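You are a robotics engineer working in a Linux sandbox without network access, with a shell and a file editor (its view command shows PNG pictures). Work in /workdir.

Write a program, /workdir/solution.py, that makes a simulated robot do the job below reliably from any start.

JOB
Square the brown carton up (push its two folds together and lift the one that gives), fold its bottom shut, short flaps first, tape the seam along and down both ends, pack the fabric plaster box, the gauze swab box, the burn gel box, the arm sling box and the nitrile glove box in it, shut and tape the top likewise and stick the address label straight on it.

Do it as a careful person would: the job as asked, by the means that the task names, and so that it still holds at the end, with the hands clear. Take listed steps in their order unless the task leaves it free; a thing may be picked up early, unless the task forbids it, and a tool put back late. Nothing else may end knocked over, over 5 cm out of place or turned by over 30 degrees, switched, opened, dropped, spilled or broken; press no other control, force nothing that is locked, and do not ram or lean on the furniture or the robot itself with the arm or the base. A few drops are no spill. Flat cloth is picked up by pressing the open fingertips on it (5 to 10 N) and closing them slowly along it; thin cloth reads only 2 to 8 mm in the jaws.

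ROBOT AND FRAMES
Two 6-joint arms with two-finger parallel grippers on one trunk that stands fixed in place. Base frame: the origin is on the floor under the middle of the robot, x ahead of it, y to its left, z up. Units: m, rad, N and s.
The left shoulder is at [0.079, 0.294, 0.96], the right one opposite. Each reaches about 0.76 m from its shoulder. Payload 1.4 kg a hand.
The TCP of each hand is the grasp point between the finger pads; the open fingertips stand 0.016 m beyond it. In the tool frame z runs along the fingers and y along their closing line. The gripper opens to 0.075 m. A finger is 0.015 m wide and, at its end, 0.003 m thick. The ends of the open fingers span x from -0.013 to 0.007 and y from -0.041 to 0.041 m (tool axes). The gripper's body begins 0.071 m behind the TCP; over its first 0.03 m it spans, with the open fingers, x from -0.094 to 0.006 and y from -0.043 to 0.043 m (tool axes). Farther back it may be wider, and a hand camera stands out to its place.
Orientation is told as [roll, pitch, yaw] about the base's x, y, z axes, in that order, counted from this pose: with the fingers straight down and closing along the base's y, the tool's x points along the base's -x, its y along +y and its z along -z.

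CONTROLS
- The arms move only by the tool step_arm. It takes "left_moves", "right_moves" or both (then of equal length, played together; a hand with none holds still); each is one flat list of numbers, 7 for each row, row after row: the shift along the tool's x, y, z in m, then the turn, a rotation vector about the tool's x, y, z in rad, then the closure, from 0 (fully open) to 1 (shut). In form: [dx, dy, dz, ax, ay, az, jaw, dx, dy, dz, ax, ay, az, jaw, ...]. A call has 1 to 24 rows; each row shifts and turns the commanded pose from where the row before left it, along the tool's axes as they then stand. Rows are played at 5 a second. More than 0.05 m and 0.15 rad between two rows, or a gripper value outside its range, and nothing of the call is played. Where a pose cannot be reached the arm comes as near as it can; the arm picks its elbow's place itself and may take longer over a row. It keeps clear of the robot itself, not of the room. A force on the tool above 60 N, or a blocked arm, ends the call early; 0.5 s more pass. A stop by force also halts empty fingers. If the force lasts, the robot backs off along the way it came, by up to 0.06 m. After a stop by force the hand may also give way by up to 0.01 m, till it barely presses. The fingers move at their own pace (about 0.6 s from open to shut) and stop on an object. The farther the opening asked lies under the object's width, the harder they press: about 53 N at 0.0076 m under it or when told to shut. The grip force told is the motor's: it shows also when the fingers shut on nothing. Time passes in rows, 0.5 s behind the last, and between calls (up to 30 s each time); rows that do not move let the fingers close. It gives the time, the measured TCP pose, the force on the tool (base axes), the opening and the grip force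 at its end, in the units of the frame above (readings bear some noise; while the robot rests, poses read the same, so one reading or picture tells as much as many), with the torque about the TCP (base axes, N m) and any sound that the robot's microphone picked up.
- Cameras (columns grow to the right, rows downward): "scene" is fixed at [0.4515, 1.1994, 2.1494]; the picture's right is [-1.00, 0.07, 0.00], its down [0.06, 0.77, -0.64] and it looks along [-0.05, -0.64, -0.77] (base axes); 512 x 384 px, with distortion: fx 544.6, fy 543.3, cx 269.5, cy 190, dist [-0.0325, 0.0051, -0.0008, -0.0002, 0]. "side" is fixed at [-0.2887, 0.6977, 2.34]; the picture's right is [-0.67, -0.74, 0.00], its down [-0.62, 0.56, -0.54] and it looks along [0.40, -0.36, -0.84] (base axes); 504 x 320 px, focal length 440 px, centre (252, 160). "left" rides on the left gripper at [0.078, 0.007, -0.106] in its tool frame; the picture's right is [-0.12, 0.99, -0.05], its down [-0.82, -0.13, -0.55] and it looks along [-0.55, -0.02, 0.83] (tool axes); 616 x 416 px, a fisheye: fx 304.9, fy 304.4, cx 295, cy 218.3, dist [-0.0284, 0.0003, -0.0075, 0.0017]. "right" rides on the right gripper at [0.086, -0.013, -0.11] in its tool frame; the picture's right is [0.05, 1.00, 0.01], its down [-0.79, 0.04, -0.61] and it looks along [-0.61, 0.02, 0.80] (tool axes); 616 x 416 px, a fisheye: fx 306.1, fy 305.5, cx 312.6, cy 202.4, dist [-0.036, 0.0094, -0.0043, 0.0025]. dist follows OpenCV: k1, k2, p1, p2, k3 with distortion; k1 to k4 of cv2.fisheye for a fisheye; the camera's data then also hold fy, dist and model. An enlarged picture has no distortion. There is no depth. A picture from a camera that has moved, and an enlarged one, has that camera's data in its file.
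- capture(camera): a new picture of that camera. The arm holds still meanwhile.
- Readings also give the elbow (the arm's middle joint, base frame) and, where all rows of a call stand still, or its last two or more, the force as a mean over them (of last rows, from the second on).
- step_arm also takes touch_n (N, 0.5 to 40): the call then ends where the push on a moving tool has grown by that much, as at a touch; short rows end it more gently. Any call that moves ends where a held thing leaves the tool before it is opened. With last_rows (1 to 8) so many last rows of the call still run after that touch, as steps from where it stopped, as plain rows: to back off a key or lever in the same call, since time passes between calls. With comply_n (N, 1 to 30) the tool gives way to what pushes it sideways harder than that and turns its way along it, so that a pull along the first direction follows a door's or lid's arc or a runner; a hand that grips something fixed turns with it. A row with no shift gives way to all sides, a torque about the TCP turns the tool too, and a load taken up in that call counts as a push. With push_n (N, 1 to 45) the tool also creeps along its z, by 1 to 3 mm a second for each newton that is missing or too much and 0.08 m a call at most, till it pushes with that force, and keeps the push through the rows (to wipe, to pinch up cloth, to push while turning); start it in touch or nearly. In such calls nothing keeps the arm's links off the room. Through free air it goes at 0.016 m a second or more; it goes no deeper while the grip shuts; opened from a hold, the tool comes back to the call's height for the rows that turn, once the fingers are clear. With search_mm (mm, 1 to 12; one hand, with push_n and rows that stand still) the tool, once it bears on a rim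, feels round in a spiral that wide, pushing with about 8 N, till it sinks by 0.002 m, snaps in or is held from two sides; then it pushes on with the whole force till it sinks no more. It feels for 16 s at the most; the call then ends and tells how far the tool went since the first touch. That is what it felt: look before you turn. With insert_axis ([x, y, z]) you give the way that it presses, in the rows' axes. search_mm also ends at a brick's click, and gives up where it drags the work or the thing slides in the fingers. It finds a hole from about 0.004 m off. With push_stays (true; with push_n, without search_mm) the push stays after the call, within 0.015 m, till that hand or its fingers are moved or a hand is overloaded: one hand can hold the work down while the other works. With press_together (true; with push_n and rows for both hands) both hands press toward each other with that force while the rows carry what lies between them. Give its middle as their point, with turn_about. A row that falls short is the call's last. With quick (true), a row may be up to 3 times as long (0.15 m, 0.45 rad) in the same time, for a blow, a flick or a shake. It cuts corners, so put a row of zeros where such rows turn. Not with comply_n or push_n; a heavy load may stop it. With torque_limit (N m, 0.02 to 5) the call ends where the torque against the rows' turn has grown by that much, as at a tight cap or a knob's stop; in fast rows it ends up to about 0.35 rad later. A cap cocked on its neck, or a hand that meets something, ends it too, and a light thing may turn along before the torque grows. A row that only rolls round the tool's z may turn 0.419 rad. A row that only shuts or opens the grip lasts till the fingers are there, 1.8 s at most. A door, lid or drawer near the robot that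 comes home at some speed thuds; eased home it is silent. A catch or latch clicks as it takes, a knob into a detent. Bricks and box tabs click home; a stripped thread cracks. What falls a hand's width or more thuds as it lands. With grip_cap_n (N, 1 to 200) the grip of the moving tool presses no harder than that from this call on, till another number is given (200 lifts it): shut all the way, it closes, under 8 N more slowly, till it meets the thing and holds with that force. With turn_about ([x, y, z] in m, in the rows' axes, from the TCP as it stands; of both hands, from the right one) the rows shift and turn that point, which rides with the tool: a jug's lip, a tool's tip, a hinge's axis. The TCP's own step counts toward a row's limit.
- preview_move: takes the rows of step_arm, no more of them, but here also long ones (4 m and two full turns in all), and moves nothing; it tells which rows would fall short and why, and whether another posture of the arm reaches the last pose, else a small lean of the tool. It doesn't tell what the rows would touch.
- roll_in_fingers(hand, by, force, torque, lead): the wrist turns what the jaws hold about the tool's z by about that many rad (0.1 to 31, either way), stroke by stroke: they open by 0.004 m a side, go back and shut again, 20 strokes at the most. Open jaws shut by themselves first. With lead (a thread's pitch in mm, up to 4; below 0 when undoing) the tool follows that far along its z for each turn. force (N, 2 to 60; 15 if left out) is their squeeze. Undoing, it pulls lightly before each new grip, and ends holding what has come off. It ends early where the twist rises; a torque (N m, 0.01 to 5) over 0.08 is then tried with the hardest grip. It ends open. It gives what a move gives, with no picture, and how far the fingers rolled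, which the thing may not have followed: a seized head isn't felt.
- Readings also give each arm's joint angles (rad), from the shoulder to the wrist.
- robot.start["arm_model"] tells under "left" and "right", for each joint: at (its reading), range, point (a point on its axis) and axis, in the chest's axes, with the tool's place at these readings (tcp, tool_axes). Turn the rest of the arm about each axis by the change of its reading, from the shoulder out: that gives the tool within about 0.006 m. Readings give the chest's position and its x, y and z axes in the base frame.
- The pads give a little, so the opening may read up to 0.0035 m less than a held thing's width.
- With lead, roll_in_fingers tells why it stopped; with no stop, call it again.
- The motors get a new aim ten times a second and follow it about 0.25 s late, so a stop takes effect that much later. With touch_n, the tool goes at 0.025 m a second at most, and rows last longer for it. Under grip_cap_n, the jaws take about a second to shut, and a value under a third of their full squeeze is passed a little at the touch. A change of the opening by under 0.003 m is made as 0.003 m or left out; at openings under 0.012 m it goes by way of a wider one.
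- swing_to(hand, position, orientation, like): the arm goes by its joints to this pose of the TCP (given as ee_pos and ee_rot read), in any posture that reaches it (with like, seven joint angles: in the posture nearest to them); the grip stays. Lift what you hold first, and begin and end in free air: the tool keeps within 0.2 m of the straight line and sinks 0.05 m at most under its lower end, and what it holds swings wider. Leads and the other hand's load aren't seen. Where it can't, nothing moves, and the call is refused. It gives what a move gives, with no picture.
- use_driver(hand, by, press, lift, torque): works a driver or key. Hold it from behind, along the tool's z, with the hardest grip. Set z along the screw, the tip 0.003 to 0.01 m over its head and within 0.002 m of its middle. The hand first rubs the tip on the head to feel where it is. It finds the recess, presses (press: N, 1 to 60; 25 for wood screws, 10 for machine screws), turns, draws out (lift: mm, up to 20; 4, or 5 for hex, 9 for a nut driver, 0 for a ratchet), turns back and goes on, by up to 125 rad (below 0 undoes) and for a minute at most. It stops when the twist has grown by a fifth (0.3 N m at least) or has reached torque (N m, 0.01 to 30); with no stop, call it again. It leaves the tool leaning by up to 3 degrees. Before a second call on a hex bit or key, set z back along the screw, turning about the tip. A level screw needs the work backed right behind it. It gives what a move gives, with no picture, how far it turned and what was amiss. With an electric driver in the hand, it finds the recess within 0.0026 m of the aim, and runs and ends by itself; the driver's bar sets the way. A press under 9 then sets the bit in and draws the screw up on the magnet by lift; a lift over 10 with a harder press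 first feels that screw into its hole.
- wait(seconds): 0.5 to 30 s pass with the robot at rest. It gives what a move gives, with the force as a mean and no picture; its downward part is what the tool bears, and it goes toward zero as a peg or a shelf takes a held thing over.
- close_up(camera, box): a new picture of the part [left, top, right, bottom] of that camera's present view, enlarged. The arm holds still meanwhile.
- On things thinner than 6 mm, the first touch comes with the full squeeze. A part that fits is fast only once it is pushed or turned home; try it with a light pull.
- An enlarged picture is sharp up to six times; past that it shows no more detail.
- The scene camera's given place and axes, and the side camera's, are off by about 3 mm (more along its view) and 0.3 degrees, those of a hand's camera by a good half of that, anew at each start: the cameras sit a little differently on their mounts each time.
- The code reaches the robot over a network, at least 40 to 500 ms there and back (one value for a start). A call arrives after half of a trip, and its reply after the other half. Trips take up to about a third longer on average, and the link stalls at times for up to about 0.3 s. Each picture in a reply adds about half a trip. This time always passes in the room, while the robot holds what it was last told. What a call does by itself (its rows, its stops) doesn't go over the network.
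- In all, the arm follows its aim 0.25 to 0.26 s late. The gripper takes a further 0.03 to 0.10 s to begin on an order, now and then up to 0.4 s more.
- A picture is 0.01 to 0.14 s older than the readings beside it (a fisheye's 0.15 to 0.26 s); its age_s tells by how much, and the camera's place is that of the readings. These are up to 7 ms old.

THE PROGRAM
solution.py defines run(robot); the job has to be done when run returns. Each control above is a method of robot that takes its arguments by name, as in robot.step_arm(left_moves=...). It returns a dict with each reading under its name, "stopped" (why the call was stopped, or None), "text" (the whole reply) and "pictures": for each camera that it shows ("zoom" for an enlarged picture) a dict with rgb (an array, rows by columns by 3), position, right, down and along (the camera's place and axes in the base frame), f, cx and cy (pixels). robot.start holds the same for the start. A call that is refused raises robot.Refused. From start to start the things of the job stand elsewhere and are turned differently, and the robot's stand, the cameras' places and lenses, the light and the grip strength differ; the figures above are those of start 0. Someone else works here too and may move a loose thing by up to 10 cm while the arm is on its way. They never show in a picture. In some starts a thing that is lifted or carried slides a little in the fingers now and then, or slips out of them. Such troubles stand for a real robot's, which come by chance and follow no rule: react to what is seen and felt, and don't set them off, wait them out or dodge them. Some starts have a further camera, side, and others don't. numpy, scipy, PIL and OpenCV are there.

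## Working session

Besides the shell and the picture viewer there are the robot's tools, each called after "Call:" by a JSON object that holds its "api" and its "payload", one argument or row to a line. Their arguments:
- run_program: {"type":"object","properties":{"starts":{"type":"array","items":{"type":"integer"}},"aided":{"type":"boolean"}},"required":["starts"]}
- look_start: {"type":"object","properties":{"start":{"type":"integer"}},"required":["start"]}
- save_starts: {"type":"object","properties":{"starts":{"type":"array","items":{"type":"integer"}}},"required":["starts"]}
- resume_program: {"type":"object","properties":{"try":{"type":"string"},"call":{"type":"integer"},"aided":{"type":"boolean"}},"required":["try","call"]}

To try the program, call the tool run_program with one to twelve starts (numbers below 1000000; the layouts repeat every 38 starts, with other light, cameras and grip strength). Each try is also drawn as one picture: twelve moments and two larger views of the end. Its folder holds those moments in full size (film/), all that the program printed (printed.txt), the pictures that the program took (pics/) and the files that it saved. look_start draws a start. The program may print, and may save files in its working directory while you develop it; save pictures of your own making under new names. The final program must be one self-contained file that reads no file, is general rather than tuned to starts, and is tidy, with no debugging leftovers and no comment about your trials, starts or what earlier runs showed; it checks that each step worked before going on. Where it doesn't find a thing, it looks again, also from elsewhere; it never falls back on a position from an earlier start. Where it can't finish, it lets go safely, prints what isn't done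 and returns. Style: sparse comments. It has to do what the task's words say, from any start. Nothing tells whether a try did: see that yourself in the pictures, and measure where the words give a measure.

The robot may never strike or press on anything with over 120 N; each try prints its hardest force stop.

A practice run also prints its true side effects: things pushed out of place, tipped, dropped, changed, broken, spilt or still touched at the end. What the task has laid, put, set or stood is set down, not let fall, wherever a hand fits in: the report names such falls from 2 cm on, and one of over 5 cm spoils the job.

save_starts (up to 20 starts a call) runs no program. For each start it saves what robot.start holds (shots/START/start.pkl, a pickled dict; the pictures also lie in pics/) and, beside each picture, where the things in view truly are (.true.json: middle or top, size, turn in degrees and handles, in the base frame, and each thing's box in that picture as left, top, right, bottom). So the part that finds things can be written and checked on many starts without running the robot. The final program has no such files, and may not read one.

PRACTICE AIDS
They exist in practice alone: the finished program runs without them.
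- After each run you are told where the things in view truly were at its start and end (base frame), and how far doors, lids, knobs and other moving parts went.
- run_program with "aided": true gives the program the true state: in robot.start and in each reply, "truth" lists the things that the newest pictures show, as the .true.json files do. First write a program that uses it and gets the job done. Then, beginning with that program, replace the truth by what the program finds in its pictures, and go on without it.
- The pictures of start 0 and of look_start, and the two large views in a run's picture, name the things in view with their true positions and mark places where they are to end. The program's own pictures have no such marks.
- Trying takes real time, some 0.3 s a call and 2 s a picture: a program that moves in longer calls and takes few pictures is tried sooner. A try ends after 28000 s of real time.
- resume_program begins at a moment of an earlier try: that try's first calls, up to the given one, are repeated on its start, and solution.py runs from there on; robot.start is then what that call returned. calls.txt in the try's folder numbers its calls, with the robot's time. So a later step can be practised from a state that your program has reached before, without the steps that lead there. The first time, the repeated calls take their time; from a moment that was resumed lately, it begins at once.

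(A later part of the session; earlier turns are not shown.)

```bash
cd /workdir && ls -la src dev && wc -l src/* dev/*.py
```

```text
dev:
total 64
drwxr-xr-x 3 agent agent 4096 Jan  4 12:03 .
drwxr-xr-x 9 agent agent 4096 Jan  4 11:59 ..
drwxr-xr-x 2 agent agent 4096 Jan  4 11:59 __pycache__
-rw-r--r-- 1 agent agent 1718 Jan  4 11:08 an.py
-rw-r--r-- 1 agent agent 2047 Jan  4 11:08 an2.py
-rw-r--r-- 1 agent agent 5002 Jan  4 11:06 ba.py
-rw-r--r-- 1 agent agent 2721 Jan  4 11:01 kin.py
-rw-r--r-- 1 agent agent 7092 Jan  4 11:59 lib.py
-rw-r--r-- 1 agent agent 3708 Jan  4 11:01 mot.py
-rw-r--r-- 1 agent agent  452 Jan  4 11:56 t.py
-rw-r--r-- 1 agent agent 1204 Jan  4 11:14 t_cal.py
-rw-r--r-- 1 agent agent  957 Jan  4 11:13 t_cal2.py
-rw-r--r-- 1 agent agent  191 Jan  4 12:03 t_survey.py
-rw-r--r-- 1 agent agent  794 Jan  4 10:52 up.py

src:
total 60
drwxr-xr-x 2 agent agent 4096 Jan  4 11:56 .
drwxr-xr-x 9 agent agent 4096 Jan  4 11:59 ..
-rw-r--r-- 1 agent agent 7853 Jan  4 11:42 00_base.py
-rw-r--r-- 1 agent agent 2939 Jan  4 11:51 10_space.py
-rw-r--r-- 1 agent agent 9635 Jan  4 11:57 20_rig.py
-rw-r--r-- 1 agent agent 9072 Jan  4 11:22 30_calib.py
-rw-r--r-- 1 agent agent 6276 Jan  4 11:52 40_plan.py
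-rw-r--r-- 1 agent agent 2054 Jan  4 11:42 45_things.py
-rw-r--r-- 1 agent agent 2255 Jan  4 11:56 60_carton.py
  214 src/00_base.py
   70 src/10_space.py
  218 src/20_rig.py
  172 src/30_calib.py
  141 src/40_plan.py
   47 src/45_things.py
   50 src/60_carton.py
   25 dev/an.py
   27 dev/an2.py
   65 dev/ba.py
   52 dev/kin.py
  113 dev/lib.py
   65 dev/mot.py
    9 dev/t.py
   24 dev/t_cal.py
   17 dev/t_cal2.py
    5 dev/t_survey.py
   18 dev/up.py
 1332 total
```

```bash
cd /workdir && cat src/00_base.py src/10_space.py src/20_rig.py
```

```text
"""Erect a carton, tape its bottom, pack five boxes, tape its top and label it."""
from dataclasses import dataclass, field, replace
from itertools import product

import cv2
import numpy as np
from scipy import sparse
from scipy.ndimage import map_coordinates
from scipy.optimize import least_squares
from scipy.sparse.csgraph import connected_components, dijkstra
from scipy.spatial.distance import cdist
from scipy.spatial.transform import Rotation

X, Y, Z = np.eye(3)
DOWN = np.diag([-1.0, 1.0, -1.0])
rad = np.radians


class Failed(Exception):
    """A step could not be done."""


# ---------------------------------------------------------------- geometry

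def vec(*values):
    return np.array(values, float)


def norm(v):
    return np.sqrt(np.einsum("...i,...i", v, v))


def unit(v):
    return np.asarray(v, float) / np.maximum(norm(v), 1e-12)[..., None]


def wrap(angle, period=2 * np.pi):
    return (angle + period / 2) % period - period / 2


def skew(v):
    return np.cross(np.eye(3), np.asarray(v, float)[..., None, :])


def turn(axis, angle):
    k = skew(axis)
    angle = np.asarray(angle, float)[..., None, None]
    return np.eye(3) + np.sin(angle) * k + (1 - np.cos(angle)) * (k @ k)


def exp(rotvec):
    return Rotation.from_rotvec(rotvec).as_matrix()


def log(matrix):
    return Rotation.from_matrix(matrix).as_rotvec()


def aim(z, x):
    """Axes with the given z, and x as near the given one as can be."""
    z = unit(z)
    x = unit(x - z * np.dot(x, z))
    return np.column_stack([x, np.cross(z, x), z])


def pose(position=(0, 0, 0), axes=np.eye(3)):
    position, axes = np.asarray(position, float), np.asarray(axes)
    T = np.zeros(np.broadcast_shapes(position.shape[:-1], axes.shape[:-2]) + (4, 4))
    T[..., :3, :3], T[..., :3, 3], T[..., 3, 3] = axes, position, 1
    return T


def inv(T):
    return np.linalg.inv(T)


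def at(T, points):
    return np.asarray(points, float) @ T[:3, :3].T + T[:3, 3]


def shifted(T, by):
    return pose(by) @ T


def turned(T, point, axis, angle):
    return pose(point, turn(axis, angle)) @ pose(-point) @ T


def yaw_of(v):
    return np.arctan2(v[1], v[0])


def apart(A, B):
    return norm(B[:3, 3] - A[:3, 3]), norm(log(A[:3, :3].T @ B[:3, :3]))


def between(A, B, share):
    share = np.asarray(share, float)[..., None]
    return pose(A[:3, 3] + share * (B[:3, 3] - A[:3, 3]), A[:3, :3] @ exp(share * log(A[:3, :3].T @ B[:3, :3])))


# ---------------------------------------------------------------- cameras

class View:
    """A picture with its lens and its camera's pose."""

    def __init__(self, name, data):
        self.name, self.rgb = name, np.asarray(data["rgb"], np.uint8)
        self.f = vec(data["f"], data.get("fy", data["f"]))
        self.c = vec(data["cx"], data["cy"])
        self.model, self.dist = data.get("model"), data.get("dist")
        self.size = vec(*self.rgb.shape[1::-1])
        u, _, v = np.linalg.svd(np.column_stack([data["right"], data["down"], data["along"]]))
        self.told = self.T = pose(data["position"], u @ v)

    def _stretch(self, angle):
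        return np.polyval(np.r_[self.dist[3::-1], 1], angle * angle)

    def pixels(self, points):
        v = (np.asarray(points, float) - self.T[:3, 3]) @ self.T[:3, :3]
        if self.model == "fisheye":
            angle = np.minimum(np.arctan2(norm(v[..., :2]), v[..., 2]), 1.5)
            xy = unit(v[..., :2]) * (angle * self._stretch(angle))[..., None]
        else:
            xy = v[..., :2] / np.maximum(v[..., 2:], 1e-3)
            if self.model:
                k1, k2, p1, p2, k3 = self.dist
                r2 = np.minimum(norm(xy) ** 2, 2)[..., None]
                xy = xy * (1 + r2 * (k1 + r2 * (k2 + r2 * k3)) + 2 * xy @ vec(p2, p1)[:, None]) + r2 * vec(p2, p1)
        return xy * self.f + self.c

    def own_rays(self, pixels):
        xy = (np.asarray(pixels, float).reshape(-1, 2) - self.c) / self.f
        if self.model == "fisheye":
            angle = norm(xy)
            for _ in range(8):
                angle = norm(xy) / self._stretch(np.minimum(angle, 1.5))
            return np.column_stack([unit(xy) * np.sin(angle)[:, None], np.cos(angle)])
        if self.model:
            xy = cv2.undistortPoints(xy[:, None], np.eye(3), np.asarray(self.dist, float))[:, 0]
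        return unit(np.column_stack([xy, np.ones(len(xy))]))

    def on_plane(self, pixels, point, normal=Z):
        rays = self.own_rays(pixels) @ self.T[:3, :3].T
        return self.T[:3, 3] + rays * ((point - self.T[:3, 3]) @ normal / (rays @ normal))[:, None]

    def shows(self, pixels, border=2):
        inside = np.all((pixels >= border) & (pixels <= self.size - 1 - border), axis=-1)
        if self.model == "fisheye":
            inside &= norm((pixels - self.c) / self.f) < 0.98
        return inside


# ---------------------------------------------------------------- arm model

UPPER, FORE, FORE_BEND, WRIST = 0.264, 0.25224, 0.24017, 0.074
WRIST_TO_TCP = vec(0.044, 0, 0.1663)
LOW = vec(-2.58, -1.535, 0.035, -1.535, -1.535, -2.059)
HIGH = vec(2.58, 2.059, 3.054, 1.535, 1.535, 2.059)
USUAL = vec(0, 0.2, 1.7, 1.24, 0, 0)
STIFFNESS = vec(80, 80, 80, 10, 10, 10)
STICTION = vec(0.005, 0.016, 0.014, 0.010, 0.0075, 0.009)
FLEX = vec(0.001, 0.001, 0.001, 0.011, 0.015, 0.015)


class Arm:
    """Kinematics of one arm; all methods take stacks of poses or joint angles."""

    def __init__(self, base):
        self.base = base

    def links(self, q):
        """Frames at shoulder, elbow, first and second wrist joint, the roll joint and the TCP."""
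        q = np.moveaxis(np.asarray(q, float), -1, 0)
        shoulder = pose(self.base, turn(Z, q[0])) @ pose((0.02, 0, 0), turn(Y, q[1]))
        elbow = shoulder @ pose((0, 0, UPPER), turn(Y, q[2]))
        pitch = elbow @ pose((-0.06, 0, 0.245), turn(Y, q[3]))
        swing = pitch @ pose((0, 0, WRIST), turn(X, q[4]))
        roll = swing @ pose(axes=turn(Z, q[5]))
        return shoulder, elbow, pitch, swing, roll, roll @ pose(WRIST_TO_TCP)

    def tool(self, q):
        return self.links(q)[-1]

    def joints(self, T):
        """Joint angles for tool poses, and their least distance from a limit."""
        w = T[..., :3, 3] - T[..., :3, :3] @ WRIST_TO_TCP - self.base
        q1 = np.arctan2(w[..., 1], w[..., 0])
        M = turn(Z, -q1) @ T[..., :3, :3]
        pitch = wrap(np.arctan2(M[..., 0, 2], M[..., 2, 2]) - 2.4) + 2.4
        x = norm(w[..., :2]) - 0.02 - WRIST * np.sin(pitch)
        z = w[..., 2] - WRIST * np.cos(pitch)
        reach = np.hypot(x, z)
        bend = np.arccos(np.clip((reach ** 2 - UPPER ** 2 - FORE ** 2) / (2 * UPPER * FORE), -1, 1))
        q2 = np.arctan2(x, z) - np.arctan2(FORE * np.sin(bend), UPPER + FORE * np.cos(bend))
        q3 = bend + FORE_BEND
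        q = np.stack([q1, q2, q3, pitch - q2 - q3, np.arcsin(np.clip(-M[..., 1, 2], -1, 1)),
                      np.arctan2(M[..., 1, 0], M[..., 1, 1])], axis=-1)
        return q, np.minimum(np.minimum(q - LOW, HIGH - q).min(axis=-1), (UPPER + FORE - reach) * 10)

    def torques(self, q, point, force):
        """Joint torques of a force at a point given in tool axes."""
        *frames, tcp = self.links(q)
        axes = [Z] + [F[:3, k] for F, k in zip(frames, (1, 1, 1, 0, 2))]
        places = [self.base] + [F[:3, 3] for F in frames]
        return np.sum(np.cross(at(tcp, point) - places, force) * axes, axis=1)

    def own_weight(self, q):
        """Rough joint torques of the arm's own weight."""
        _, elbow, pitch, _, _, tcp = self.links(q)
        masses = ((1.2, elbow[:3, 3], 2), (1.37, pitch[:3, 3], 3), (0.5, at(pitch, (-0.05, 0, 0.11)), 4),
                  (0.55, at(tcp, (-0.044, 0, -0.09)), 6))
        return sum(self.torques(q, at(inv(tcp), place), -9.81 * mass * Z) * (np.arange(6) < joints)
                   for mass, place, joints in masses)


# ---------------------------------------------------------------- clearance

@dataclass
class Block:
    """A box-shaped obstacle; a contact that is meant is allowed for by slack."""
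    T: np.ndarray
    size: np.ndarray
    slack: float = 0.0

    def distance(self, points):
        d = np.abs((points - self.T[:3, 3]) @ self.T[:3, :3]) - np.asarray(self.size) / 2
        return norm(np.maximum(d, 0)) + np.minimum(d.max(axis=-1), 0) + self.slack

    @property
    def corners(self):
        return at(self.T, np.array(list(product((-0.5, 0.5), repeat=3))) * self.size)


@dataclass
class Cluster:
    """An obstacle made of balls, each as x, y, z and radius."""
    balls: np.ndarray

    def distance(self, points):
        return (cdist(points.reshape(-1, 3), self.balls[:, :3]) - self.balls[:, 3]).min(axis=1).reshape(points.shape[:-1])


def string(start, end, radius, count):
    return np.linspace(vec(*start, radius), vec(*end, radius), count)


def placed(T, balls):
    centres = balls[:, :3] @ T[..., :3, :3].mT + T[..., None, :3, 3]
    return np.concatenate([centres, np.broadcast_to(balls[:, 3:], centres.shape[:-1] + (1,))], axis=-1)


# z, thickness and the x of the back edge
SECTIONS = ((0.0145, 0.003, -0.008), (0.009, 0.004, -0.014), (0.003, 0.005, -0.019), (-0.004, 0.007, -0.025),
            (-0.012, 0.011, -0.032), (-0.022, 0.015, -0.039), (-0.033, 0.019, -0.05), (-0.046, 0.023, -0.072),
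            (-0.06, 0.026, -0.098))
FINGER = np.vstack([string((back + t / 2, t / 2, z), (0.007 - t / 2, t / 2, z), t / 2, 4) for z, t, back in SECTIONS])
PALM = np.vstack([string((-0.088, y, -0.083), (-0.005, y, -0.083), 0.015, 5) for y in (-0.033, 0, 0.033)]
                 + [string((-0.044, 0, -0.11), (-0.044, 0, -0.18), 0.036, 3),
                    string((0.005, 0, -0.128), (0.065, 0, -0.122), 0.012, 4), [(0.087, 0, -0.118, 0.026)]])
LIMBS = (string((0, 0, 0.09), (0, 0, UPPER), 0.048, 4), string((-0.055, 0, 0.05), (-0.06, 0, 0.245), 0.042, 5),
         np.vstack([string((-0.04, 0, WRIST), (-0.075, 0, WRIST), 0.036, 2), [(-0.055, 0, 0.03, 0.036)]]))


def tool_balls(gap):
    finger = FINGER + (0, gap / 2, 0, 0)
    return np.vstack([finger, finger * (1, -1, 1, 1), PALM])


def clearance(balls, obstacles, enough=0.05):
    """Least distance between each set of balls and the obstacles."""
    least = np.full(len(balls), enough)
    leaders = np.arange(balls.shape[1]) // 6 * 6
    reach = np.maximum.reduceat(norm(balls[..., :3] - balls[:, leaders, :3]) + balls[..., 3], leaders[::6], axis=1)
    for obstacle in obstacles:
        near = obstacle.distance(balls[:, ::6, :3]) - reach < least[:, None]
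        if near.any():
            sets, which = np.nonzero(near[:, leaders // 6])
            np.minimum.at(least, sets, obstacle.distance(balls[sets, which, :3]) - balls[sets, which, 3])
    return least


def eased(blocks, slack):
    return [replace(block, slack=slack) for block in blocks]


# ---------------------------------------------------------------- moving

OPEN_WIDTH = 0.075
MOST_ROWS = 24
TIP = vec(0.005, 0, 0.016)


@dataclass
class Aim:
    """A true tool pose, the opening, and the force that a point of the tool is to exert there."""
    T: np.ndarray
    gap: float = None
    push: np.ndarray = field(default_factory=lambda: np.zeros(3))
    point: np.ndarray = field(default_factory=lambda: TIP)


class Hand(Arm):
    """An arm with its calibration, its last order and its last readings."""

    def __init__(self, name, start):
        model = start["arm_model"][name]
        super().__init__(vec(*model["point"][0][:2], model["point"][1][2]) + start["chest position"])
        self.name, self.side = name, 1 if name == "left" else -1
        self.offset, self.shift, self.flex, self.stiction = np.zeros(6), np.zeros(3), FLEX, STICTION
        self.heading, self.trim = np.zeros(6), np.zeros(6)
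        self.load, self.held = (0.0, np.zeros(3)), np.zeros((0, 4))
        self.read(start)
        self.order = self.told
        self.goal = Aim(self.T, OPEN_WIDTH)
        self.lens = View(name, start["pictures"][name])
        self.mount = inv(self.told) @ self.lens.told

    def read(self, reply):
        angles = Rotation.from_euler("xyz", reply[self.name + "_ee_rot"])
        self.told = pose(reply[self.name + "_ee_pos"] + self.shift, angles.as_matrix() @ DOWN)
        self.q = self.joints(self.told)[0]
        self.gap = reply[self.name + "_gripper_width"]

    @property
    def strain(self):
        """Joint torques from outside, as the joints' lag behind their order shows them."""
        return (self.q - self.joints(self.order)[0] + self.heading * self.stiction) * STIFFNESS

    @property
    def true_q(self):
        return self.q + self.offset + self.flex * (self.own_weight(self.q) + self.strain)

    @property
    def T(self):
        return self.tool(self.true_q)

    def balls(self, q, gap=None):
        shoulder, elbow, pitch, _, _, tcp = self.links(q)
        tool = np.vstack([tool_balls(self.gap if gap is None else gap), self.held])
        return np.concatenate([placed(T, part) for T, part in zip((tcp, shoulder, elbow, pitch), (tool, *LIMBS))], axis=-2)

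    def obstacle(self, T=None, gap=None):
        balls = self.balls(self.true_q if T is None else self.joints(T)[0], gap)
        return Cluster(balls[(balls[:, 3] > 0.009) | (np.arange(len(balls)) % 3 == 0)])

    def weight(self, q):
        return self.torques(q, self.load[1], -9.81 * self.load[0] * Z)

    def felt(self, point=TIP):
        """The force on a point of the tool, without the load's weight."""
        levers = np.column_stack([self.torques(self.q, point, axis) for axis in (X, Y, Z)])
        trust = 1 / (STICTION * STIFFNESS)
        return np.linalg.lstsq(levers * trust[:, None], (self.strain - self.weight(self.q)) * trust, rcond=None)[0]

    def orders(self, aims):
        """Poses to command so that the soft, sticky joints reach the aims."""
        out, last = [], self.joints(self.goal.T)[0]
        for goal in aims:
            q = self.joints(goal.T)[0]
            self.heading = np.clip(self.heading + (q - last) / 0.003, -1, 1)
            outside = self.weight(q) - self.torques(q, goal.point, goal.push)
            motor = q - self.offset - self.flex * (self.own_weight(q) + outside)
            motor += self.heading * self.stiction + self.trim - outside / STIFFNESS
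            out.append(self.tool(np.clip(motor, LOW + 0.004, HIGH - 0.004)))
            last = q
        return out

    def row(self, order, gap):
        step = inv(self.order) @ order
        self.order = order
        return [*step[:3, 3], *log(step[:3, :3]), np.clip(1 - gap / OPEN_WIDTH, 0, 1)]


def rows_of(start, aims, counts):
    """Aims for single rows: so many for each leg of the way."""
    out = []
    for goal, count in zip(aims, counts):
        goal = replace(goal, gap=start.gap if goal.gap is None else goal.gap)
        for share in np.arange(1, count + 1) / count:
            out.append(replace(goal, T=between(start.T, goal.T, share),
                               push=start.push + share * (goal.push - start.push)))
        start = goal
    return out


class Rig:
    """The robot, moved in true coordinates."""

    def __init__(self, robot):
        self.robot = robot
        self.left, self.right = self.hands = [Hand(name, robot.start) for name in ("left", "right")]
        self.fixed = {name: View(name, data) for name, data in robot.start["pictures"].items()
                      if name in ("scene", "side")}

    def other(self, hand):
        return self.right if hand is self.left else self.left

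    def call(self, name, **arguments):
        reply = getattr(self.robot, name)(**arguments)
        for hand in self.hands:
            if hand.name + "_ee_pos" in reply:
                hand.read(reply)
        return reply

    def move(self, ways, speed=0.15, spin=0.55, rest=0):
        """Move hands along their lists of aims, leg by leg together. Returns why it stopped, or None."""
        ways = {hand: [a if isinstance(a, Aim) else Aim(a) for a in way] for hand, way in ways.items()}
        legs = max(map(len, ways.values()))
        counts = np.ones(legs + rest, int)
        for hand, way in ways.items():
            way += way[-1:] * (len(counts) - len(way))
            for k, (a, b) in enumerate(zip([hand.goal] + way, way)):
                far, angle = apart(a.T, b.T)
                counts[k] = max(counts[k], np.ceil(5 * max(far / speed, angle / spin, norm(b.push - a.push) / 8) - 1e-6))
        rows = {hand: rows_of(hand.goal, way, counts) for hand, way in ways.items()}
        orders = {hand: hand.orders(rows[hand]) for hand in ways}
        steps = []
        for k in range(counts.sum()):
            spans = {hand: (orders[hand][k - 1] if k else hand.order, orders[hand][k]) for hand in ways}
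            parts = int(max(np.max(vec(*apart(*span)) / (0.049, 0.148)) for span in spans.values())) + 1
            steps += [{hand: (between(*spans[hand], (i + 1) / parts), rows[hand][k]) for hand in ways}
                      for i in range(parts)]
        for first in range(0, len(steps), MOST_ROWS):
            batch = steps[first:first + MOST_ROWS]
            before = {hand: (hand.order, hand.goal) for hand in ways}
            moves = {hand.name + "_moves": [float(x) for step in batch
                                            for x in hand.row(step[hand][0], step[hand][1].gap)] for hand in ways}
            stopped = self.call("step_arm", **moves)["stopped"]
            for hand in ways:
                hand.goal = batch[-1][hand][1]
            if stopped:
                self._stopped_in([before] + batch)
                return stopped
        return None

    def _stopped_in(self, steps):
        step = min(steps, key=lambda s: sum(np.dot(apart(hand.told, s[hand][0]), (1, 0.1)) for hand in s))
        for hand in step:
            hand.order, hand.heading = hand.told, np.zeros(6)
            hand.goal = Aim(hand.T, step[hand][1].gap)

    def go(self, hand, *aims, **how):
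        return self.move({hand: aims}, **how)

    def grip(self, hand, gap):
        self.go(hand, replace(hand.goal, gap=gap), rest=3)
        return hand.gap

    def settle(self, hand, within=0.0015, point=TIP):
        """Take out what is left of the error, in free air."""
        for _ in range(3):
            if norm(at(hand.T, point) - at(hand.goal.T, point)) < within:
                break
            miss = hand.joints(hand.goal.T)[0] - hand.true_q
            short = miss * hand.heading > 0
            hand.trim += np.clip(miss, -0.05, 0.05) * (short | (np.abs(miss) > hand.stiction))
            hand.heading = np.where(~short & (np.abs(miss) > 0.003), 0.6 * np.sign(miss), hand.heading)
            self.go(hand, hand.goal, rest=1)

    def swing(self, hand, T):
        """Go by the joints; this also makes the commanded pose known again."""
        hand.trim = np.zeros(6)
        goal = Aim(T, hand.goal.gap)
        order = hand.orders([goal])[0]
        angles = Rotation.from_matrix(order[:3, :3] @ DOWN).as_euler("xyz")
        try:
            reply = self.call("swing_to", hand=hand.name, position=(order[:3, 3] - hand.shift).tolist(),
                              orientation=angles.tolist())
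        except self.robot.Refused:
            return False
        if reply["stopped"]:
            self._stopped_in([{hand: (order, goal)}])
            return False
        hand.order, hand.goal = order, goal
        return True

    def camera(self, name):
        """The named camera's lens at its present, true pose."""
        if name in self.fixed:
            return self.fixed[name]
        hand = getattr(self, name)
        hand.lens.T = hand.T @ hand.mount
        return hand.lens

    def look(self, name, points=None):
        """A whole picture, or an enlarged one of the part that holds the points (None if out of view)."""
        camera = self.camera(name)
        if points is None:
            view = View(name, self.call("capture", camera=name)["pictures"][name])
        else:
            pixels = camera.pixels(points)
            low, high = np.maximum(pixels.min(axis=0) - 3, 0), np.minimum(pixels.max(axis=0) + 3, camera.size)
            if np.any(high - low < 12):
                return None
            try:
                reply = self.call("close_up", camera=name, box=[int(x) for x in (*low, *high)])
            except self.robot.Refused:
                return None
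            view = View(name, reply["pictures"]["zoom"])
        view.T = camera.T
        return view
```

```bash
cd /workdir && cat src/40_plan.py src/45_things.py src/60_carton.py dev/lib.py
```

```text
# ---------------------------------------------------------------- planning

TRUNK = [Block(pose((-0.07, 0, 0.86)), (0.42, 0.9, 0.09)), Block(pose((-0.07, 0, 0.45)), (0.36, 0.36, 0.8))]


def all_axes(steepest=1.75, step=0.22):
    """Tool axes spread evenly over the directions from straight down to a little above level."""
    out = []
    for tilt in np.arange(0, steepest, step):
        for bearing in np.linspace(0, 2 * np.pi, max(1, round(2 * np.pi * np.sin(tilt) / step)), endpoint=False):
            lean = turn(turn(Z, bearing) @ Y, -tilt) @ DOWN
            out += list(lean @ turn(Z, np.arange(20) * np.pi / 10))
    return np.array(out)


ANY_AXES = all_axes()


def facing(direction, within):
    return ANY_AXES[ANY_AXES[:, :, 2] @ unit(direction) > np.cos(within)]


def touching(place, axes, point=TIP):
    """Tool poses that bring a point of the tool to a place."""
    return pose(place, axes) @ pose(-np.asarray(point))


def pinches(places, closing, step=0.12):
    """Tool poses at the places that close along a direction."""
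    axes = aim(closing, vec(0.31, 0.47, 0.83))[:, [1, 2, 0]] @ turn(Y, np.arange(0, 2 * np.pi, step))
    axes = np.vstack([axes, axes @ turn(Z, np.pi)])
    return pose(np.reshape(places, (-1, 1, 3)), axes).reshape(-1, 4, 4)


def unease(hand, T, obstacles, gap, room=0.015):
    """Cost of tool poses for being near joint limits or obstacles; over 100 where they cannot be taken."""
    q, margin = hand.joints(T)
    cost = np.where(margin > 0.05, 0.03 / np.maximum(margin, 0.05) ** 1.5 + 0.05 * norm(q[:, 4:]) ** 2, 1e4)
    usable = np.flatnonzero(cost < 100)
    if len(usable):
        clear = clearance(hand.balls(q[usable], gap), obstacles, room)
        cost[usable] += 4 * (1 - clear / room) ** 2 + 100 * (clear < 0)
    return cost


def best_way(hand, stations, gap, liking=0.0, room=0.015, steady=3.0):
    """One pose from each station's (poses, obstacles), turning little between them. Returns the poses and their cost."""
    total, trail, last = None, [], None
    for T, obstacles in stations:
        cost = unease(hand, T, obstacles, gap, room) + liking
        keep = np.argsort(cost)[:400]
        T, cost = T[keep], cost[keep]
        if last is None:
            total, back = cost, None
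        else:
            turning = cdist(T[:, :3, :3].reshape(-1, 9), last[:, :3, :3].reshape(-1, 9)) / np.sqrt(2)
            through = total + steady * turning * (1 + 3 * turning)
            total, back = cost + through.min(axis=1), through.argmin(axis=1)
        trail.append((T, back))
        last = T
    k, way = total.argmin(), []
    for T, back in trail[::-1]:
        way.append(T[k])
        k = None if back is None else back[k]
    return way[::-1], total.min()


def route(hand, start, end, obstacles, gap, room=0.025):
    """Joint angles along a free way from start to end, or None."""
    weights = vec(0.45, 0.4, 0.35, 0.25, 0.2, 0.1)
    at_ends = np.minimum(clearance(hand.balls(np.array([start, end]), gap), obstacles) - 0.002, room)

    def free(q):
        needed = np.minimum((at_ends + 0.15 * cdist(q * weights, [start * weights, end * weights])).min(axis=1), room)
        return clearance(hand.balls(q, gap), obstacles) >= needed

    def line(a, b):
        return np.linspace(a, b, int(norm((b - a) * weights) / 0.012) + 2)

    if free(line(start, end)).all():
        return line(start, end)
    random = np.random.default_rng(0)
    backed = [hand.joints(shifted(T, up * Z) @ pose((0, 0, -back))) for T in hand.tool([start, end])
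              for up, back in product((0, 0.03, 0.07, 0.14), (0, 0.03, 0.07, 0.12))]
    for count, spread in ((150, 0.3), (500, 0.55)):
        nodes = start + random.uniform(-0.15, 1.15, (count, 1)).clip(0, 1) * (end - start)
        nodes += random.normal(0, spread, (count, 6)) * random.uniform(0.2, 1, (count, 1))
        nodes = np.vstack([nodes.clip(LOW + 0.1, HIGH - 0.1)] + [q for q, margin in backed if margin > 0.05])
        nodes = np.vstack([start, end, nodes[free(nodes) & (norm(hand.joints(hand.tool(nodes))[0] - nodes) < 1e-3)]])
        length = cdist(nodes * weights, nodes * weights) + 0.01
        checked = set()
        for _ in range(2 * count):
            far, before = dijkstra(length, indices=1, return_predecessors=True)
            if np.isinf(far[0]):
                break
            path = [0]
            while path[-1] != 1:
                path.append(before[path[-1]])
            for a, b in zip(path, path[1:]):
                if (a, b) not in checked and not free(line(nodes[a], nodes[b])).all():
                    length[a, b] = length[b, a] = 0
                    break
                checked.add((a, b))
            else:
                return np.vstack([line(nodes[a], nodes[b]) for a, b in zip(path, path[1:])])
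    return None


def travel(rig, hand, T, obstacles, gap=None, speed=0.22):
    """Take a hand through free air to a pose."""
    if gap is not None and abs(gap - hand.goal.gap) > 0.002:
        rig.grip(hand, gap)
    obstacles = [*obstacles, *TRUNK, rig.other(hand).obstacle()]
    start = np.clip(hand.joints(hand.goal.T)[0], LOW, HIGH)
    way = route(hand, start, hand.joints(T)[0], obstacles, None)
    if way is None:
        raise Failed("the %s arm finds no free way" % hand.name)
    hand.trim = np.zeros(6)
    if rig.go(hand, *hand.tool(way[:0:-3][::-1]), speed=speed, spin=0.7):
        raise Failed("the %s arm met something on its way" % hand.name)


def stand_off(hand, T, obstacles, gap=None, way=None, room=0.028):
    """The nearest pose in free air behind this one, or in a given direction from it."""
    backed = shifted(T, np.arange(0.02, 0.16, 0.01)[:, None] * (-T[:3, 2] if way is None else unit(way)))
    q, margin = hand.joints(backed)
    return backed[np.argmax(clearance(hand.balls(q, gap), obstacles, room) - np.cumsum(margin < 0.04))]


def reach(rig, hand, T, obstacles, gap=None, way=None):
    """Travel to a stand-off, and ease in from there."""
    travel(rig, hand, stand_off(hand, T, obstacles, gap, way), obstacles, gap)
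    rig.go(hand, T, speed=0.06)
    rig.settle(hand, 0.002)


def withdraw(rig, hand, obstacles, way=None):
    hand.trim = np.zeros(6)
    rig.go(hand, stand_off(hand, hand.goal.T, obstacles, None, way), speed=0.07)


# ---------------------------------------------------------------- the things

CARD = 0.003
LENGTH, WIDTH, FLAP = 0.22, 0.15, 0.076
LONG_PIVOT, SHORT_PIVOT = 0.0505, 0.047
WALLS = ("front", "right", "back", "left")
BOTTOM, TOP = -1, 1


@dataclass
class Carton:
    """x runs from the left wall to the right one, y to the front wall, z to the top; shear is 90 degrees when square."""
    T: np.ndarray
    shear: float = np.pi / 2
    folds: dict = field(default_factory=dict)

    def wall(self, name):
        """A frame in the wall's middle with y outward and z to the top, and the wall's length."""
        slant = WIDTH * vec(np.cos(self.shear), -np.sin(self.shear), 0)
        corners = vec(-LENGTH / 2, WIDTH / 2, 0) + np.array([0 * X, LENGTH * X, LENGTH * X + slant, slant, 0 * X])
        a, b = corners[WALLS.index(name):][:2]
        return self.T @ pose((a + b) / 2, aim(Z, b - a)) @ pose((0, 0.002, 0)), norm(b - a)

    def flap(self, name, end, fold=None):
        """A frame in the middle of the flap's crease with y out of its outer face and z to its free edge."""
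        T, length = self.wall(name)
        fold = self.folds.get((name, end), 0) if fold is None else fold
        pivot = LONG_PIVOT if length > 0.2 else SHORT_PIVOT
        return T @ pose((0, 0, end * pivot), np.diag([end, 1, end]) @ turn(X, fold)), length - 0.006

    def folded(self, end, **folds):
        return replace(self, folds={**self.folds, **{(name, end): fold for name, fold in folds.items()}})

    def panels(self):
        out = {}
        for name in WALLS:
            T, length = self.wall(name)
            out[name] = Block(T, vec(length, CARD, 2 * (LONG_PIVOT if length > 0.2 else SHORT_PIVOT)))
            for end in (BOTTOM, TOP):
                T, length = self.flap(name, end)
                out[name, end] = Block(T @ pose((0, 0, FLAP / 2)), vec(length, CARD, FLAP))
        return out

    def blocks(self, *touched, slack=0.012):
        return [replace(block, slack=slack * (key in touched)) for key, block in self.panels().items()]


# ---------------------------------------------------------------- turning the carton

def lowest(carton):
    return min(block.corners[:, 2].min() for block in carton.blocks())


def resting(carton, T, height):
    carton = replace(carton, T=T)
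    return replace(carton, T=shifted(T, (height - lowest(carton)) * Z))


def end_wall(carton, hand):
    return max(("left", "right"), key=lambda name: carton.wall(name)[0][1, 1] * hand.side)


def clasp(hand, stages, obstacles, gap):
    """The best pose, in the carton's frame, for open fingertips on an end wall through all stages, and its cost."""
    name = end_wall(stages[0], hand)
    wall = inv(stages[0].T) @ stages[0].wall(name)[0]
    axes = np.array([aim(-Y, X) @ turn(Z, roll) @ turn(Y, lean)
                     for roll, lean in product(np.arange(36) * np.pi / 18, np.arange(-0.9, 0.61, 0.1))])
    edge = np.where(axes[:, 1, :1] < 0, TIP, vec(-0.007, 0, 0.016))
    holds = wall @ touching((0, CARD / 2, 0), axes, edge)
    cost = sum(unease(hand, stage.T @ holds, obstacles + stage.blocks(name) * (stage is stages[0]), gap) for stage in stages)
    return holds[cost.argmin()], cost.min()


def turning_way(carton, T, table):
    shares = np.linspace(0, 1, 7)
    return [carton] + [resting(carton, B, table + 0.015) for B in between(carton.T, T, shares)] + [resting(carton, T, table)]


def carry(rig, stages, room, force=9.0, gap=0.06):
    holds = {hand: clasp(hand, stages, room + TRUNK, gap)[0] for hand in rig.hands}
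    names = {hand: end_wall(stages[0], hand) for hand in rig.hands}

    def aims(stage, push, off=0.0):
        out = {hand: stage.wall(names[hand])[0][:3, 1] for hand in rig.hands}
        return {hand: Aim(shifted(stage.T @ holds[hand], off * out[hand]), gap, -push * out[hand]) for hand in rig.hands}

    def move(*steps, **how):
        return rig.move({hand: [step[hand] for step in steps] for hand in rig.hands}, **how)

    for hand, near in aims(stages[0], 0, 0.03).items():
        travel(rig, hand, near.T, room + stages[0].blocks(), gap)
    move(aims(stages[0], 0), aims(stages[0], force), speed=0.04)
    move(*[aims(stage, force) for stage in stages[1:]], speed=0.08, spin=0.35)
    move(aims(stages[-1], 0), aims(stages[-1], 0, 0.03), speed=0.04)
import glob, os, pickle, time, sys, json
for _f in sorted(glob.glob('/workdir/src/[0-9]*.py')): exec(compile(open(_f).read(),_f,'exec'))
np.set_printoptions(precision=3,suppress=True,linewidth=200)
A=np.array
_Rig=Rig
class Rig(_Rig):
    def __init__(s,robot):
        s.n=0; s.T={}; s.fresh=[]; s.t=0; s.take(robot.start); super().__init__(robot)
    def take(s,r):
        s.t=r.get('t',s.t)
        if r.get('truth'):
            s.fresh=[t['name'] for t in r['truth']]
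            s.T.update({t['name'].replace('brown carton ',''):t for t in r['truth']})
        for k in r:
            if 'sound' in k or 'heard' in k: print('  SOUND',s.n,k,r[k])
    def call(s,name,**k):
        try: r=super().call(name,**k)
        except s.robot.Refused as e: print('  refused',name,e); raise
        s.n+=1; s.take(r)
        if 't' in r: s.last={a:b for a,b in r.items() if a not in('pictures','truth')}
        if r['stopped']: print('  stopped',s.n,r['stopped'])
        if TR and name=='step_arm' and s.n>=TR['after']:
            n=s.n; txt=TR['fn']() if TR['fn'] else ''
            for cam in TR['cams']:
                c=s.camera(cam); p=TR['p']() if callable(TR['p']) else TR['p']
                v=s.look(cam,A(p)+TR['r']*A([[1,.7,0],[-1,-.7,0],[1,-.7,0],[-1,.7,0]])@c.T[:3,:3].T) if cam in s.fixed else s.look(cam)
                im=cv2.resize((255*(v.rgb[...,::-1]/255.)**.7).astype(np.uint8),(TR['w'],TR['w']*3//4),interpolation=cv2.INTER_AREA); cv2.putText(im,str(n),(2,12),0,.45,(0,255,255),1); TR['ims'].append(im)
            if txt: print(n,txt)
            globals()['MOST_ROWS']=TR['rows']
            if len(TR['ims'])>=TR['most']: untrace(); raise Failed('trace done')
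        return r
    def move(s,ways,**k):
        for h,w in ways.items():
            q,m=h.joints(A([a.T if isinstance(a,Aim) else a for a in w]))
            if m.min()<0: print('  ! limit',h.name,m.argmin(),len(m),q[m.argmin()].round(2),m.min().round(2))
        return super().move(ways,**k)
    def snap(s,p,r=0.2,cam='scene',tag=None):
        c=s.camera(cam); v=s.look(cam,A(p)+r*A([[1,.7,0],[-1,-.7,0],[1,-.7,0],[-1,.7,0]])@c.T[:3,:3].T)
        if v: cv2.imwrite(f's_{s.n:03d}_{tag or cam}.png',v.rgb[...,::-1])
        return v
    def ang(s):
        return ' '.join(''.join(w[0] for w in n.split()[:2])+'=%d'%t['now'] for n,t in sorted(s.T.items()) if 'now' in t and t['name'] in s.fresh)
    def save(s,tag,*more):
        rb=s.robot; s.robot=None; pickle.dump((s,*more),open(f'ck_{tag}.pkl','wb')); s.robot=rb; print('CK',tag,os.path.basename(os.getcwd()),'call',s.n)
def load(robot,run,tag):
    o=pickle.load(open(glob.glob(f'/workdir/runs/{run}*/ck_{tag}.pkl')[0],'rb')); o[0].robot=robot
    if robot: o[0].take(robot.start)
    for h in o[0].hands: h.__dict__.setdefault('held',np.zeros((0,4)))
    return o if len(o)>1 else o[0]
def tpose(t): return pose(t['centre'],turn(Z,rad(t['yaw'])))
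def wire(im,v,T,size,col=(0,255,255),sc=1):
    c=A(list(product((-.5,.5),repeat=3)))
    for i in range(8):
        for j in range(i):
            if np.abs(c[i]-c[j]).sum()==1:
                uv=v.pixels(at(T,np.linspace(c[i],c[j],6)*size)); cv2.polylines(im,[(((uv+.5)*sc-.5)*8).astype(np.int32)],False,col,1,cv2.LINE_AA,3)
def grid(ims,cols,out='/workdir/view/a.png',sc=1):
    h=max(i.shape[0] for i in ims); w=max(i.shape[1] for i in ims); M=np.zeros((-(-len(ims)//cols)*h,cols*w,3),np.uint8)
    for k,i in enumerate(ims): M[(k//cols)*h:(k//cols)*h+i.shape[0],(k%cols)*w:(k%cols)*w+i.shape[1]]=i
    cv2.imwrite(out,M if sc==1 else cv2.resize(M,None,fx=sc,fy=sc,interpolation=cv2.INTER_AREA))
def ortho(v,T,x0,x1,y0,y1,res=0.0005,step=0.02):
    xs=np.arange(x0,x1,res); ys=np.arange(y1,y0,-res); P=np.stack([*np.meshgrid(xs,ys),np.zeros((len(ys),len(xs)))],-1)
    uv=v.pixels(at(T,P)).astype(np.float32); im=cv2.remap(v.rgb[...,::-1],uv[...,0],uv[...,1],cv2.INTER_LINEAR)
    im=(255*(im/255.)**0.6).astype(np.uint8)
    if step:
        for x in np.arange(np.ceil(x0/step),x1/step)*step:
            cv2.putText(im,'%d'%round(x*1000),(int((x-x0)/res)-10,10),0,0.35,(0,255,255),1)
            for y in np.arange(np.ceil(y0/step),y1/step)*step: cv2.circle(im,(round((x-x0)/res),round((y1-y)/res)),1,(0,255,255),-1)
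        for y in np.arange(np.ceil(y0/step),y1/step)*step: cv2.putText(im,'%d'%round(y*1000),(0,int((y1-y)/res)+4),0,0.35,(0,255,255),1)
    return im
BOXN=['fabric plaster box','gauze swab box','burn gel box','arm sling box','nitrile glove box']
def true_carton(b,look=True):
    P={}
    if look:
        for cam in b.fixed:
            b.look(cam); P.update({n:t for n,t in b.T.items() if t['name'] in b.fresh})
    else: P={n:t for n,t in b.T.items() if t['name'] in b.fresh}
    sh=[t['now'] if n[0]!='b' else 180-t['now'] for n,t in P.items() if n.endswith('wall')]
    c=Carton(np.eye(4),rad(sh[0]) if sh else np.pi/2); a=[];w=[]
    for n,t in b.T.items():
        if n.endswith('flap'): c.folds[n.split()[0],TOP if 'top' in n else BOTTOM]=rad(t['now'])
    for n,t in P.items():
        if n=='brown carton': a.append(c.wall('front')[0][:3,3]); w.append(t['centre'])
        elif n.endswith('wall'): a.append(c.wall(n.split()[0])[0][:3,3]); w.append(t['centre'])
        elif n.endswith('flap'):
            F=c.flap(n.split()[0],TOP if 'top' in n else BOTTOM)[0]; a+=[F[:3,3],at(F,(0,0,FLAP/2))]; w+=[t['pivot'],t['centre']]
    a,w=A(a),A(w); Rm,e=Rotation.align_vectors(w-w.mean(0),a-a.mean(0)); Rm=Rm.as_matrix()
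    c.T=pose(w.mean(0)-Rm@a.mean(0),Rm)
    if e/np.sqrt(len(a))>0.002: print('  true_carton resid',e/np.sqrt(len(a)),len(a))
    return c
def true_room(b,zt,skip=()):
    out=[Block(pose((0.75,0,zt-0.05)),(1.0,2,0.1))]
    for n in BOXN+['red tape gun','label feeder']:
        if n in b.T and n not in skip: out.append(Block(tpose(b.T[n]),A(b.T[n]['size'])))
    if 'carton leaflet' in b.T:
        t=b.T['carton leaflet']; out.append(Block(tpose(t),A(t['size'])*(1,.5,1)))
    return out
def folds(c): return 'sh=%d '%np.degrees(c.shear)+' '.join('%s%s=%d'%(n[0],'bt'[e>0],np.degrees(a)) for (n,e),a in sorted(c.folds.items(),key=lambda k:k[0][::-1]))
def draw_balls(v,balls,gam=0.55):
    im=(255*(v.rgb[...,::-1]/255.)**gam).astype(np.uint8); m=np.zeros(im.shape[:2],np.uint8)
    for p in balls:
        d=(p[:3]-v.T[:3,3])@v.T[:3,2]
        if d>0.03: cv2.circle(m,tuple((v.pixels(p[:3])*8).astype(int)),int(8*v.f[0]*p[3]/d),1,-1,8,3)
    cv2.drawContours(im,cv2.findContours(m,cv2.RETR_EXTERNAL,1)[0],-1,(0,255,255),1); return im
TR={}
def trace(p,r=0.3,cams=('scene',),fn=None,rows=24,w=320,after=0,most=99):
    TR.update(p=p,r=r,cams=cams,fn=fn,w=w,after=after,rows=rows,most=most); TR.setdefault('ims',[]); globals()['MOST_ROWS']=24 if after else rows
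def untrace(cols=5):
    if TR.get('ims'): grid(TR['ims'],cols); grid(TR['ims'],cols,'trace.png')
    TR.clear(); globals()['MOST_ROWS']=24
def mm(v): return (np.asarray(v)*1000).round().astype(int)
def cstate(b):
    c=true_carton(b); return '%s c%s x%s z%s L%s R%s'%(folds(c),mm(c.T[:3,3]),c.T[:3,0].round(2),c.T[:3,2].round(2),b.left.felt().round(1),b.right.felt().round(1))
```

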